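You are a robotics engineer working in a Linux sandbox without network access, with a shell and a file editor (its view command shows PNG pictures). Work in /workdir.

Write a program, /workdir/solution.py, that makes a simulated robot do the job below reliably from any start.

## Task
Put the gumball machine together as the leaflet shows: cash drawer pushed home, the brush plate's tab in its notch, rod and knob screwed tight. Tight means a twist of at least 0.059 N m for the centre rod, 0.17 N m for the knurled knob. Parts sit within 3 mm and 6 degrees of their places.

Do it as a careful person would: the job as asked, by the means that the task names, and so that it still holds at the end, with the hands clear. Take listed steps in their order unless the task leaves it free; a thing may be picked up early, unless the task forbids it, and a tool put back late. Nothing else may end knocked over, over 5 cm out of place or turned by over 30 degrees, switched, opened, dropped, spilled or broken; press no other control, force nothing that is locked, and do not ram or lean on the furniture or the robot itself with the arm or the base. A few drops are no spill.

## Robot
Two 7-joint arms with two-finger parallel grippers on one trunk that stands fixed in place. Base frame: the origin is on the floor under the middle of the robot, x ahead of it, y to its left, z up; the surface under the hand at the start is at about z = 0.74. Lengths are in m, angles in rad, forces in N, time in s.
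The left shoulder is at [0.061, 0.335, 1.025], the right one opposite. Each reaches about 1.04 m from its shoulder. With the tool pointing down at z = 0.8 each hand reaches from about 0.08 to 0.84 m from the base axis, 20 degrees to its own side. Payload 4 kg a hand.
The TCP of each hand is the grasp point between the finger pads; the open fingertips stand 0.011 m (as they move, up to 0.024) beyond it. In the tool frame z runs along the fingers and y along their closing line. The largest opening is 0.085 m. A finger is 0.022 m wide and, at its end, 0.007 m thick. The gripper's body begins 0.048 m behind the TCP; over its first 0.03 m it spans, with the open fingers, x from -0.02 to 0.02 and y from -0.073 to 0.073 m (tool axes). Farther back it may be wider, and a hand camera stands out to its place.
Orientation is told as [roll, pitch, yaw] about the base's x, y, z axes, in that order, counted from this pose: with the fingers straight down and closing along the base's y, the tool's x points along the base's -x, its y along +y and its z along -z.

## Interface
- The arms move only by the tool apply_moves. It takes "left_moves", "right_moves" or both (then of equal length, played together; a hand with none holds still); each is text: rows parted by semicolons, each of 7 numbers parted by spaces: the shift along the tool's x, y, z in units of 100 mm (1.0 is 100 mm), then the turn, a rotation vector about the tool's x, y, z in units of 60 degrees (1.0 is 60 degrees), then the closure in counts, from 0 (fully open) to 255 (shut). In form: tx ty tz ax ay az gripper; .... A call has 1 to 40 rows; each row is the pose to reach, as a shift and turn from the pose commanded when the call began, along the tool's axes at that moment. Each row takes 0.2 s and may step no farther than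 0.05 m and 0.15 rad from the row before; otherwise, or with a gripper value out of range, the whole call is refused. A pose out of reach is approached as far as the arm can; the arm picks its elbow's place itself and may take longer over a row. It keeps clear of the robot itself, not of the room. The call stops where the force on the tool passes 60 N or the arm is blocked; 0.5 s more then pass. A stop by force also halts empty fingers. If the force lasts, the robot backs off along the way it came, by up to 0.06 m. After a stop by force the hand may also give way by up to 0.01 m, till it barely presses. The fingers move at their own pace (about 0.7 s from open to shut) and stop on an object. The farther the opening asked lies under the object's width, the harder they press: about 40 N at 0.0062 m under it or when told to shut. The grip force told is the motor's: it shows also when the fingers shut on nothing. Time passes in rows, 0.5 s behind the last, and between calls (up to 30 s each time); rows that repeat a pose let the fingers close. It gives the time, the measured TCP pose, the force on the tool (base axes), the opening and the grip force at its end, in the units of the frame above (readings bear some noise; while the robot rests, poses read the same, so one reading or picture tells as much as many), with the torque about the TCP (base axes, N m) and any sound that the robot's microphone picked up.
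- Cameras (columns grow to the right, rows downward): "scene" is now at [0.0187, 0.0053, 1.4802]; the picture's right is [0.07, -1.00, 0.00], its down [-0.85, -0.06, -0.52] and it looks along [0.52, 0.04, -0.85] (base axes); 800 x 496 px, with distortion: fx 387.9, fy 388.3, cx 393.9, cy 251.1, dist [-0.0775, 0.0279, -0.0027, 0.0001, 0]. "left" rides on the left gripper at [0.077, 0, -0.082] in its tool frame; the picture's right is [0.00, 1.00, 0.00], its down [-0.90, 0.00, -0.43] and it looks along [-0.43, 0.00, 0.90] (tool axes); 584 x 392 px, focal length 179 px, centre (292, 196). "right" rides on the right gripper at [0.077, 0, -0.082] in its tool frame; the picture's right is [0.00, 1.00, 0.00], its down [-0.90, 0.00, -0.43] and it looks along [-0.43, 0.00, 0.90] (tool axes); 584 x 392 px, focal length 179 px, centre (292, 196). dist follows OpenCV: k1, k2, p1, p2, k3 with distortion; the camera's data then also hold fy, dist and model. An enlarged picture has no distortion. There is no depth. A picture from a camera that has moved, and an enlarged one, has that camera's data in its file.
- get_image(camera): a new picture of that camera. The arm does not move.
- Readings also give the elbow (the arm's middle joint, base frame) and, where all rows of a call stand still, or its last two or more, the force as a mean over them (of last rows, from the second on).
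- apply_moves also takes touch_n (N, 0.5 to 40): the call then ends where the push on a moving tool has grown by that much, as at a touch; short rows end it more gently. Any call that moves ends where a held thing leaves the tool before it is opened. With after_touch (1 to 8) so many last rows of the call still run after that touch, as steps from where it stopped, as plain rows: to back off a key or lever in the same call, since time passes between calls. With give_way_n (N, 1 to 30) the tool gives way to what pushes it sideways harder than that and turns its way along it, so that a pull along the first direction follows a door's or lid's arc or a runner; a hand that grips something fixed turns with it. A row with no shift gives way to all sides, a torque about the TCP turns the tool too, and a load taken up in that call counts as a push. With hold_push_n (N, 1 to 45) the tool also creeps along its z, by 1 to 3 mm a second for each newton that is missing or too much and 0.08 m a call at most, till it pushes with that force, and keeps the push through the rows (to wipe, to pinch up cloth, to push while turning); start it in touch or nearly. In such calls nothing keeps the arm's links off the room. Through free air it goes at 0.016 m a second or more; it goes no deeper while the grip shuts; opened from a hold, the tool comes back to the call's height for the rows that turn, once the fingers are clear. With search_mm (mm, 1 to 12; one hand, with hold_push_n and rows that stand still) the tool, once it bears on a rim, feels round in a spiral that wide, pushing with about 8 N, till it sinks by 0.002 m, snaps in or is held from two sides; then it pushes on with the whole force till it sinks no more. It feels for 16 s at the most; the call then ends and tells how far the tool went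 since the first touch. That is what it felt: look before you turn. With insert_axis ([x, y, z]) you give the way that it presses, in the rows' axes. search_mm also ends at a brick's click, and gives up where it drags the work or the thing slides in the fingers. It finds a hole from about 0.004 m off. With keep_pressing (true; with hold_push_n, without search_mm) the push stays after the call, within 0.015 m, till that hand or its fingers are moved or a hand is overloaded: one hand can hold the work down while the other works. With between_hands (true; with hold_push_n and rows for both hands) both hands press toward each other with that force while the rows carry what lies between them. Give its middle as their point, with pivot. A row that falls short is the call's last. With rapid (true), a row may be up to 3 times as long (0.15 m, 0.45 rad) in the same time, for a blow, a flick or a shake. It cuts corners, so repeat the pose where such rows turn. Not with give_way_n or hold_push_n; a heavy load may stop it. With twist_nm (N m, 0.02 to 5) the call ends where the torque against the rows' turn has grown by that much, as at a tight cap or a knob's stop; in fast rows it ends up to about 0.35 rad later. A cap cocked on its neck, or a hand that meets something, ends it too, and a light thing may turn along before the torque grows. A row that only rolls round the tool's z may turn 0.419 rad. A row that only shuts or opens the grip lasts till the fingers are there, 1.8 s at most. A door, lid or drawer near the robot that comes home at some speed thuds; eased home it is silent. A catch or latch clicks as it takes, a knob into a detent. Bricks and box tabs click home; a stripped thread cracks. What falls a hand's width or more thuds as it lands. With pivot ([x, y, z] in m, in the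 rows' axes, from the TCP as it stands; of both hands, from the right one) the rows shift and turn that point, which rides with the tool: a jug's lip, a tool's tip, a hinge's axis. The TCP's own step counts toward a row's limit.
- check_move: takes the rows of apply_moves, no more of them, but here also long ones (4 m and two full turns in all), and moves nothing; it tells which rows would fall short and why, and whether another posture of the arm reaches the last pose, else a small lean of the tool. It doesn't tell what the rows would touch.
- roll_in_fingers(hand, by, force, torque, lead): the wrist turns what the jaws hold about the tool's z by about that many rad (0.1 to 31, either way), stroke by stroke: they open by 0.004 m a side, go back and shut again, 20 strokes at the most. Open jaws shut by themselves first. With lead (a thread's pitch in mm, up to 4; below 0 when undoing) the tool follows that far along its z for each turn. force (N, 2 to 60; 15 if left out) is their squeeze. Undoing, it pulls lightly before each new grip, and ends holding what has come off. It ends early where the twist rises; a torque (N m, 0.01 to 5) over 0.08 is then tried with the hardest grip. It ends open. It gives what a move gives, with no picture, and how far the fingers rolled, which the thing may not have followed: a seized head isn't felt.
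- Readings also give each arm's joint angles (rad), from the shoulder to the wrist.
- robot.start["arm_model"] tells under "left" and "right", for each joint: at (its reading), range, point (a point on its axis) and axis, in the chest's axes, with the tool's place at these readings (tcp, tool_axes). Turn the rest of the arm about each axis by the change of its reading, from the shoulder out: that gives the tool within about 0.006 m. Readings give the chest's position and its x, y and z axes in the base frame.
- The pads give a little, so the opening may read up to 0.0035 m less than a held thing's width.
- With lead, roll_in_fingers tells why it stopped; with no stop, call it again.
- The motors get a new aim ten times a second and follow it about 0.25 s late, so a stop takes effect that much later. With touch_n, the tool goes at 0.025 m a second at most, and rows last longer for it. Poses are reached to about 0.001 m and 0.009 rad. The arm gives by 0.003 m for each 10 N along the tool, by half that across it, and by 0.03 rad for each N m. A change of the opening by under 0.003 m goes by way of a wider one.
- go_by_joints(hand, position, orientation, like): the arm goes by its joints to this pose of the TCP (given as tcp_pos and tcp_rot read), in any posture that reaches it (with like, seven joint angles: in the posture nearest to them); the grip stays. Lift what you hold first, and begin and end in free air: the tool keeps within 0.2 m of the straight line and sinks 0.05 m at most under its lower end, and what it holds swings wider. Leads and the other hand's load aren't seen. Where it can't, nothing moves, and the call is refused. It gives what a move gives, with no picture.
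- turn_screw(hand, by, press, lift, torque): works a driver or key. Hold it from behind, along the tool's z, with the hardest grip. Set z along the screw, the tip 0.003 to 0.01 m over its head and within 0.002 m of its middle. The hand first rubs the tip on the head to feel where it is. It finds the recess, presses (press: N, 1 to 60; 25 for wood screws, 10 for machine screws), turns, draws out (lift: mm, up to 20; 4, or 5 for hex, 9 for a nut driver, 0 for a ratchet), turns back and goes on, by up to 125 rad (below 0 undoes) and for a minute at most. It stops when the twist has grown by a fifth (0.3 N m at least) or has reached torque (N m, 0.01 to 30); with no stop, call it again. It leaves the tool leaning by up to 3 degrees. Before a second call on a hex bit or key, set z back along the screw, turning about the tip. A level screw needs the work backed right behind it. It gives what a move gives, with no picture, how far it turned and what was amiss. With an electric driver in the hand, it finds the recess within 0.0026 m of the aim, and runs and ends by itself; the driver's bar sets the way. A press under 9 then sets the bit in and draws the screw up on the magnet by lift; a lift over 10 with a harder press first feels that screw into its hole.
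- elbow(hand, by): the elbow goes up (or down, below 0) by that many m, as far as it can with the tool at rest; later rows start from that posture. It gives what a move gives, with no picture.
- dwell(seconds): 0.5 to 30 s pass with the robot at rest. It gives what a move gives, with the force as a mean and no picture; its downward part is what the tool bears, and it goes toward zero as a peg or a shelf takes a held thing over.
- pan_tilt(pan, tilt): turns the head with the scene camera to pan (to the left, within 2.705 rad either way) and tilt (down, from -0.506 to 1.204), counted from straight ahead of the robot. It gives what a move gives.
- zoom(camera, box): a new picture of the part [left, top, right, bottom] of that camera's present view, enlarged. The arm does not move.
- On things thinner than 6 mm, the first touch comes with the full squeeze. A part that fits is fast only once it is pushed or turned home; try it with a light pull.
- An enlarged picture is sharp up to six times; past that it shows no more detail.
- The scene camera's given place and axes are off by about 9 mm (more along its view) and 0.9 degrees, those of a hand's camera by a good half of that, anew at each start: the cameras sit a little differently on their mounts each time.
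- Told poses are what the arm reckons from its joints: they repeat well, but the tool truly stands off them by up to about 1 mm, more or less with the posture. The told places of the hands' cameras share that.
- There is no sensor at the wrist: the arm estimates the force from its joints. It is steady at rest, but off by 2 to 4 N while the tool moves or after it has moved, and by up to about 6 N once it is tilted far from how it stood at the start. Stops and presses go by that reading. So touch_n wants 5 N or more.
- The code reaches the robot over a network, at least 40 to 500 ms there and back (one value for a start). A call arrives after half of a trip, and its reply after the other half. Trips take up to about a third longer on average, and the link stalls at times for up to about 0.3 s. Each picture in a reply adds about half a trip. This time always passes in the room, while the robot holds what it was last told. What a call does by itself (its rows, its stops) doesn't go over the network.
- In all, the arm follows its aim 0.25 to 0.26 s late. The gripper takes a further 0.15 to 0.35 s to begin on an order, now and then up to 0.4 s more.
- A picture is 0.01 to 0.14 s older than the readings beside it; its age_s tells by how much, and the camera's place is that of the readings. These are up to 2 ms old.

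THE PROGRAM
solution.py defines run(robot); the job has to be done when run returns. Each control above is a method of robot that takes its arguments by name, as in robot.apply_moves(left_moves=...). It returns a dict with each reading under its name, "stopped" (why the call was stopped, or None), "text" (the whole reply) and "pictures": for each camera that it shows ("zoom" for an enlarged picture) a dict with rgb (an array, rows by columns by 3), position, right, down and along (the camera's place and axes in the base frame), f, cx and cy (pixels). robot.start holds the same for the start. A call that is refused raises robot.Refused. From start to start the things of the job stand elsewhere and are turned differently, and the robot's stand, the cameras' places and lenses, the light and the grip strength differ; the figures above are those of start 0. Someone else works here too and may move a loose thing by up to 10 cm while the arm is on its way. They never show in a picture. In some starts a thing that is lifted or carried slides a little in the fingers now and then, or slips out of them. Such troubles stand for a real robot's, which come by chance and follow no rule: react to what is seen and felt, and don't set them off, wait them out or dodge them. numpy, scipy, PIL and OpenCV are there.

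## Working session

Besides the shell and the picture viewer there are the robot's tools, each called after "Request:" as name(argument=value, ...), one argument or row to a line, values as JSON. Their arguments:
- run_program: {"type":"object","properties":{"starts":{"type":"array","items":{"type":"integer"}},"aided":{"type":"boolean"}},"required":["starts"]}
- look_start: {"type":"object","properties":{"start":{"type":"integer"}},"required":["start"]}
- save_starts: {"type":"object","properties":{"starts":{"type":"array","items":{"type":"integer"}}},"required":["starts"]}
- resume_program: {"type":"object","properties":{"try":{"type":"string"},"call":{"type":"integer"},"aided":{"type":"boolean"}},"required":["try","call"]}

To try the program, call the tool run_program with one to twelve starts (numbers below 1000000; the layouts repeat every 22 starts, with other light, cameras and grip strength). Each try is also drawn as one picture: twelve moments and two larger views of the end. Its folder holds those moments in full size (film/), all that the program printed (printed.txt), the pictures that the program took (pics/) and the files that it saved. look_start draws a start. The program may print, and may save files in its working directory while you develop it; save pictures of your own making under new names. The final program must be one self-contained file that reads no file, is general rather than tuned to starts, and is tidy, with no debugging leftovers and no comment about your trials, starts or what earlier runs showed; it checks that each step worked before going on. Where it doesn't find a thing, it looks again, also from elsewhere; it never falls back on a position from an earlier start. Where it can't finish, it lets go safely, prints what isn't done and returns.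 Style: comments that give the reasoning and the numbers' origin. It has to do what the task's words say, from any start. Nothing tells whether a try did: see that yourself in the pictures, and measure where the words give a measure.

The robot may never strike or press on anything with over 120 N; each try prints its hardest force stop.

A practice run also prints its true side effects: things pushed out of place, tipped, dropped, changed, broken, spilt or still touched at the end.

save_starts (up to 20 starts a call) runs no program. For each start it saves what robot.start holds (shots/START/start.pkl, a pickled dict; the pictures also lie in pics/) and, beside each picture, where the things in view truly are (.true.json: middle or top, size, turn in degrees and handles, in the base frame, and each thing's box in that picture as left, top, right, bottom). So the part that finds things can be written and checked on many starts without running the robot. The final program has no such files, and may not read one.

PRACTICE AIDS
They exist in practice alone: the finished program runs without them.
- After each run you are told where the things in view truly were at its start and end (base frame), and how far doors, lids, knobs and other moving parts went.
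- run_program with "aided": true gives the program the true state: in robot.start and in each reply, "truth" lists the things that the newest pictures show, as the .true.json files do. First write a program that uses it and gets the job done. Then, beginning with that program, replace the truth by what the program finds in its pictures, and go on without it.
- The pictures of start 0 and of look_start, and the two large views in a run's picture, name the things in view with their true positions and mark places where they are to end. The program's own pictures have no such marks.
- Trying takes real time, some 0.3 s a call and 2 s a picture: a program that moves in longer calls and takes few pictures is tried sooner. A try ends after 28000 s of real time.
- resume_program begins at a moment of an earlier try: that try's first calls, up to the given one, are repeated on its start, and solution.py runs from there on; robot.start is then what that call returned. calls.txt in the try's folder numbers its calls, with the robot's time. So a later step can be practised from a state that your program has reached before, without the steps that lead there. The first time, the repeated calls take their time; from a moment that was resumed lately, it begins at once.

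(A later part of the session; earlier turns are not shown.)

```bash
cd /workdir; cat dev/hook.py; cat dev/lv.py; cat dev/t4.py; cat dev/ed.py; cat dev/x3.py; ls runs | tail -30; nproc; free -g
```

```text
# ======== DEV HOOK
import time as _t, pickle as _p, traceback as _tb
np.set_printoptions(precision=1, suppress=True, linewidth=200)
_TR = {}; _STATES = {}; _LOG = []; _S = dict(n=0, clock=0, t0=_t.time())
def _tpose(t):
    n = t['name'].split()[-1]; y = np.radians(t['yaw']); c = np.array(t['centre'])
    c = c + {'body': .006, 'plate': .0027}.get(n, 0) * unit(y + np.pi / 2)
    return upright(c, y, t['foot_top_z'][0])
def _err(name, pose):
    t = _TR.get(name)
    if not t: return ''
    T = _tpose(t); per = SHAPES[name].period
    return 'err %s%s tt%s' % ((pose - T)[:3, 3] * 1000, ' y%.1f' % np.degrees(wrap(yaw_of(pose) - yaw_of(T), per)) if per else '', t.get('tilt'))
def _say(*a): print('[%d %.0fs]' % (_S['n'], _S['clock']), *a)
class _Robot:
    def __init__(s, r): s.r = r; s.start = r.start; s.Refused = r.Refused
    def __getattr__(s, k):
        def call(**kw):
            rep = getattr(s.r, k)(**kw); _S['n'] += 1; _S['clock'] = rep.get('clock', _S['clock']); _S['rep'] = rep
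            for t in rep.get('truth') or []:
                nm = t['name'].split()[-1]; old = _TR.get(nm); _TR[nm] = t
                if old and nm in SHAPES and nm not in _S.setdefault('handled', set()) and not any(a.load == nm for a in _S['job'].arms) and norm(np.subtract(old['centre'], t['centre'])) > .003:
                    _say('  MOVED', nm, np.subtract(t['centre'], old['centre']) * 1000, 'yaw', t['yaw'] - old['yaw'], 'tilt', t.get('tilt'))
                if k == 'zoom' and not any(a.load == nm for a in _S['job'].arms): _S.setdefault('handled', set()).discard(nm)
            for a in _S['job'].arms if 'job' in _S else []:
                if a.load: _S.setdefault('handled', set()).update([a.load] + (_S['job'].mounted if a.load == 'body' else []))
            snd = [l for l in rep['text'].split('\n') if 'sound' in l.lower() or 'microphone' in l.lower()]
            if snd or rep.get('stopped') and 'as much as was asked' not in rep['stopped'] and 'twist' not in rep['stopped']: _say('  !', k, rep.get('stopped'), snd)
            if 'job' in _S:
                j = _S['job']
                _STATES[_S['n']] = _p.dumps(({a: b for a, b in vars(j).items() if a not in ('robot', 'arms', 'planner', 'close_ups')},
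                    [{a: b for a, b in vars(m).items() if a not in ('robot', 'whole_picture')} for m in j.arms]))
            if k == 'zoom':
                pic = rep['pictures']['zoom']; _S['pic'] = _S['n']
                _LOG.append(dict(n=_S['n'], cam=kw['camera'], truth=rep.get('truth'), pic={**{a: b for a, b in pic.items() if a != 'rgb'}}))
            return rep
        return call
def _wrap(cls, name, after=None, before=None):
    old = getattr(cls, name)
    def new(self, *a, **k):
        if before: before(self, *a, **k)
        r = old(self, *a, **k)
        if after: after(self, r, *a, **k)
        return r
    setattr(cls, name, new)
def _viewed(arm, v, pts):
    _LOG[-1].update(told=v.told, mount=arm.mount.copy(), tool=arm.tool.copy(), opening=arm.opening, load=arm.load, held=arm.held, things=dict(_S['job'].things), why=_tb.extract_stack()[-3].name)
_wrap(Arm, 'view', _viewed)
def _matched(v, r, shape, pose):
    why = _tb.extract_stack()[-3].name
    if why in ('candidates', 'survey', 'calibrate_scene', 'locate'): return
    name = [n for d in (SHAPES, MOUNTED) for n, s in d.items() if s is shape][0]
    _LOG[-1].setdefault('fits', []).append((name, shape is not SHAPES[name], pose))
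    if why != 'calibrate' or r[0] < .5: _say(' ', why, name, 'm %.2f/%.2f' % r, 'lean %.1f' % np.degrees(lean_of(pose)), _err(name, pose))
_wrap(View, 'match', _matched)
_wrap(Job, 'calibrate', lambda j, r, arm: _say('calibrated', arm.side, arm.mount * 1000))
_wrap(Job, 'calibrate_scene', lambda j, r: _say('scene', j.scene_mount * 1000, '|', ' '.join('%s %s' % (n, _err(n, T)[4:].split(' tt')[0]) for n, T in j.things.items())))
_wrap(Job, 'grasp', lambda j, r, n, p: _say('  opening %.1f' % (p.arm.opening * 1000)), lambda j, n, p: _say('GRASP', n, p.arm.side, 'h %.2f t %.2f cost %.2f' % (p.grip[3], p.grip[4], p.cost)))
_wrap(Job, 'lower', lambda j, r, arm, g, *u, **k: _say('  lowered short %.1f' % (r * 1000), 'off', ((arm.tool @ arm.held) - g)[:2, 3] * 1000, 'F', np.array(_S['rep'][arm.side + '_ft_force'])))
_wrap(Arm, 'press', lambda a, r, *x, **k: _say('  pressed, foot z %.1f' % (((a.tool @ a.held)[2, 3] - TABLE) * 1000)))
_wrap(Job, 'drawer_gap', lambda j, r, arm: _say('  gap %.1f' % (r * 1000)))
_wrap(Job, 'set_aside', None, lambda j, n, l, s: _say('ASIDE', n))
_wrap(Job, 'slide_body', None, lambda j, s: _say('SLIDE', (s - j.things['body'])[:2, 3] * 1000))
_wrap(Job, 'inspect', lambda j, r, n, g: (not r or n in ('body', 'plate')) and _say('  inspected', n, r, _err(n, j.things[n]) if r else ''))
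_wrap(Job, 'put_back', None, lambda j, a: _say('PUT BACK', a.load))
_wrap(Job, 'hunt', None, lambda j, n: _say('HUNT', n))
_wrap(Arm, 'roll', lambda a, r, *x: _say('  rolled', r, 'z %.1f' % ((a.real[2] - TABLE) * 1000)))
_wrap(Job, '__init__', lambda j, r, rb: _S.update(job=j))
_run = run
def run(robot):
    try: _run(_Robot(robot))
    except Exception: print(_tb.format_exc())
    _p.dump(_LOG, open('log.pkl', 'wb')); _p.dump(_STATES, open('states.pkl', 'wb'))
    _say('END real %.0fs cpu %.0fs' % (_t.time() - _S['t0'], _t.process_time()))

def _resume(robot, run, n, **given):
    """A job in the state that it had after call n (a zoom) of that run."""
    import glob, os
    d = '/workdir/runs/' + run; L = _p.load(open(d + '/log.pkl', 'rb'))
    files = sorted(glob.glob(d + '/pics/*_zoom.png'), key=lambda f: int(f.split('/')[-1].split('_')[0]))
    st = _p.load(open('/workdir/shots/0/start.pkl', 'rb'))
    r = _Robot(robot); _S['n'] = n
    r.start = dict(robot.start); r.start['pictures'] = {c: robot.get_image(camera=c)['pictures'][c] for c in ('left', 'right')}
    job = Job(r)
    if os.path.exists(d + '/states.pkl'):
        a, b = _p.loads(_p.load(open(d + '/states.pkl', 'rb'))[n]); vars(job).update(a)
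        for arm, x in zip(job.arms, b): vars(arm).update(x); arm.read(robot.start)
    else:
        for arm in job.arms:
            e = [e for e in L if e['cam'] == arm.side and e['n'] <= n][-1]
            arm.mount, arm.calibrated = e['mount'], True
            if e['n'] == n: arm.load, arm.held, job.things = e['load'], e['held'], dict(e['things'])
            arm.closure = 255 if arm.load else int(np.clip(round((0.0853 - arm.opening) / 0.000335), 0, 255))
            if norm(arm.pose[:3] - arm.parking[:3]) < .005: arm.pose = arm.parking
        line = [l for l in open(d + '/printed.txt') if ' scene [' in l][0]
        job.scene_mount = np.array(line.split('scene [')[1].split(']')[0].split(), float) / 1000; job.scene_error = 0.; job.prepared = True
    vars(job).update(given)
    sc = [(e, f) for e, f in zip(L, files) if e['cam'] == 'scene' and e['n'] <= n]
    if sc:
        e, f = sc[-1]; pic = dict(e['pic'], rgb=cv2.imread(f)[:, :, ::-1].copy())
        job.chart(View(pic, camera_of(pic), job.scene_mount))
    return job
def _dev(f):
    def run(robot):
        try: f(robot)
        except Exception: print(_tb.format_exc())
        _p.dump(_LOG, open('log.pkl', 'wb')); _p.dump(_STATES, open('states.pkl', 'wb'))
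        _say('END real %.0fs cpu %.0fs' % (_t.time() - _S['t0'], _t.process_time()))
    return run
import pickle,sys,time,glob,json
for f in sorted(glob.glob('/workdir/src/s?_*.py')): exec(open(f).read())
exec(open('/workdir/dev/vt.py').read().split("np.set_printoptions")[1].join(["np.set_printoptions",""]))
def load(run):
    d='/workdir/runs/'+run; L=pickle.load(open(d+'/log.pkl','rb'))
    for e,f in zip(L,sorted(glob.glob(d+'/pics/*_zoom.png'),key=lambda f:int(f.split('/')[-1].split('_')[0]))): e['file']=f
    return {e['n']:e for e in L}
def view_of(e,mount=None):
    pic=dict(e['pic']); pic['rgb']=cv2.imread(e['file'])[:,:,::-1].copy()
    if 'told' in e:
        v=View(pic,e['told'],e['mount'] if mount is None else mount); v.hidden=v.fingers=v.outline(e['tool'],finger_solids(e['opening']))
    else: v=View(pic,camera_of(pic),np.zeros(6) if mount is None else mount)
    return v,pic
def truths(e): return {t['name'].split()[-1]:t for t in e['truth'] or []}
if __name__=='__main__' and sys.argv[0].endswith('lv.py'):
    L=load(sys.argv[1]); ims=[]
    for n in map(int,sys.argv[3:]):
        e=L[n]; v,pic=view_of(e)
        im=drawv(v,pic,[((MOUNTED if m else SHAPES)[nm],T) for nm,m,T in e.get('fits',[])]); cv2.putText(im,'%d %s'%(n,e.get('why','')),(5,15),0,.5,(255,255,255)); ims.append(im)
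    mosaic(ims,int(sys.argv[2]),size=(584,392))
exec(open('/workdir/dev/vt.py').read())
maps=pickle.load(open('/workdir/dev/maps.pkl','rb'))
class FR: pass
for i in map(int,sys.argv[1:]):
    tb,parts,TR=maps[i]
    r=FR(); r.start=pickle.load(open(f'/workdir/shots/{i}/start.pkl','rb'))
    arms=[Arm(r,'left'),Arm(r,'right')]
    for a in arms: a.pose=a.parking
    P=Planner(arms,tb)
    things={n:TR.get(n,parts.get(n)) for n in SHAPES}
    things['block']=parts['block'].copy(); things['block'][:2,3]=TR['rod'][:2,3]
    t0=time.time()
    try:
        site,lanes,blockers=P.site(things)
    except GiveUp as e:
        print(i,e); continue
    print(i,'body',things['body'][:2,3],'yaw %.0f'%np.degrees(yaw_of(things['body'])),'shift',(site-things['body'])[:2,3],blockers,'%.1fs'%(time.time()-t0))
    def show(tag,n,p,t0):
        print('   ',tag,n,'NONE' if not p else '%s cost %.2f grip %s goal %s'%(p.arm.side,p.cost,p.grip[:5].round(2),p.goal[:2,3].round(2)),'%.1fs'%(time.time()-t0))
    for n in blockers:
        t0=time.time(); p=P.aside(n,things,lanes,site); show('aside',n,p,t0)
        if p: things[n]=p.goal
    if apart(site,things['body'])>0.001:
        g=P.grips('body',things['body'],things); print('    body grips',len(g),g[0].arm.side if g else None)
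    things['body']=site
    for n in ORDER:
        t0=time.time(); p=P.direct(n,things[n],things)
        if not p:
            p=P.aside(n,things,np.zeros((0,5)),site); show('aside',n,p,t0)
            if not p: continue
            things[n]=p.goal; t0=time.time(); p=P.direct(n,things[n],things)
        if not p or p.cost>0.6 or time.time()-t0>1: show('direct',n,p,t0)
        if p:
            things[n]=seat_of(n,site)
import glob
def sub(a,b,cnt=1):
    hits=[f for f in sorted(glob.glob('/workdir/src/s?_*.py')) if a in open(f).read()]
    n=sum(open(f).read().count(a) for f in hits)
    assert n>=1 and (cnt==0 or n==cnt),(n,a)
    for f in hits:
        s=open(f).read(); open(f,'w').write(s.replace(a,b))
def cut(a,b,new):
    """replace from a up to (not including) b"""
    hits=[f for f in sorted(glob.glob('/workdir/src/s?_*.py')) if a in open(f).read()]
    assert len(hits)==1,(hits,a); s=open(hits[0]).read(); assert s.count(a)==1,a; i=s.index(a); j=s.index(b,i+1) if b else len(s)
    open(hits[0],'w').write(s[:i]+new+s[j:])
@_dev
def run(robot):
    r=_Robot(robot); job=Job(r)
    def truth():
        for n,t in _TR.items():
            if n in SHAPES and t.get('tilt',0)<30: job.things[n]=_tpose(t)
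            elif n in SHAPES: job.things[n]=upright(t['centre'])
        job.things['block']=upright(job.things['block'][:2,3],yaw_of(job.things['block']))
    v=job.scene_view(); truth(); job.scene_error=0.015; job.chart(v)
    for name,h in (('knob',.12),('knob',.2),('knob',.16),('knob',.24),('rod',.08),('ring',.2),('ring',.24),('lid',.22),('drawer',.08),('globe',.18)):
        try:
            if name not in job.things or _TR[name].get('tilt',0)>5 or job.things[name][2,3]<.7: continue
            plans=job.planner.grips(name,job.things[name],job.things,.45)
            if not plans: continue
            p=plans[0]; arm=p.arm; g=GRIPS[name]; old=dict(_TR[name])
            arm.set_fingers(g.opening); job.go(arm,backed(p.grip,BACK)); rep=r.get_image(camera=arm.side)
            if norm(np.subtract(_TR[name]['centre'],old['centre']))>.002:
                truth(); continue
            arm.move(p.grip,speed=.06); arm.set_fingers(0)
            if arm.opening<.008:
                arm.set_fingers(.05); arm.move(backed(p.grip,BACK)); job.scene_view(); truth(); continue
            way=(np.array([.55,0,0])-p.grip[:3])*[1,1,0]; way/=norm(way)
            arm.move(shifted(p.grip,RAISE*UP),speed=.08); arm.move(arm.in_reach(shifted(p.grip,(h-.02)*UP)),speed=.2)
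            arm.closure=0; arm.move(arm.in_reach(shifted(p.grip,(h+.03)*UP+.05*way)),speed=.08)
            r.dwell(seconds=1.5); v=job.scene_view(); t=_TR[name]; truth()
            _say('DROP',name,h,'landed',(np.subtract(t['centre'],old['centre'])*1000),'tilt',t.get('tilt'),'yaw',t['yaw'],t.get('foot_top_z'))
            if t.get('tilt',0)>3 and t['centre'][2]>.7:
                c=np.array(t['centre'])
                for q in job.planner.lookouts(c,job.things)[:2]:
                    job.go(q.arm,q.grip); q.arm.view(c+corners(-1,1,-1,1,0,0)*(.09 if name=='rod' else .045))
                    _say('  view',_TR[name])
        except Setback as e: _say('setback',name,e)
    job.park()
015_start9
016_start9
017_start9
018_start9
019_start9
020_start0
020_start1
020_start10
020_start7
021_start22
021_start23
021_start29
021_start32
022_start23
023_start0
023_start1
023_start10
023_start11
023_start2
023_start3
023_start32
023_start4
023_start5
023_start6
023_start7
023_start8
024_start22
024_start23
024_start29
024_start32
2
               total        used        free      shared  buff/cache   available
Mem:               3           0           3           0           0           3
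Swap:              0           0           0
```

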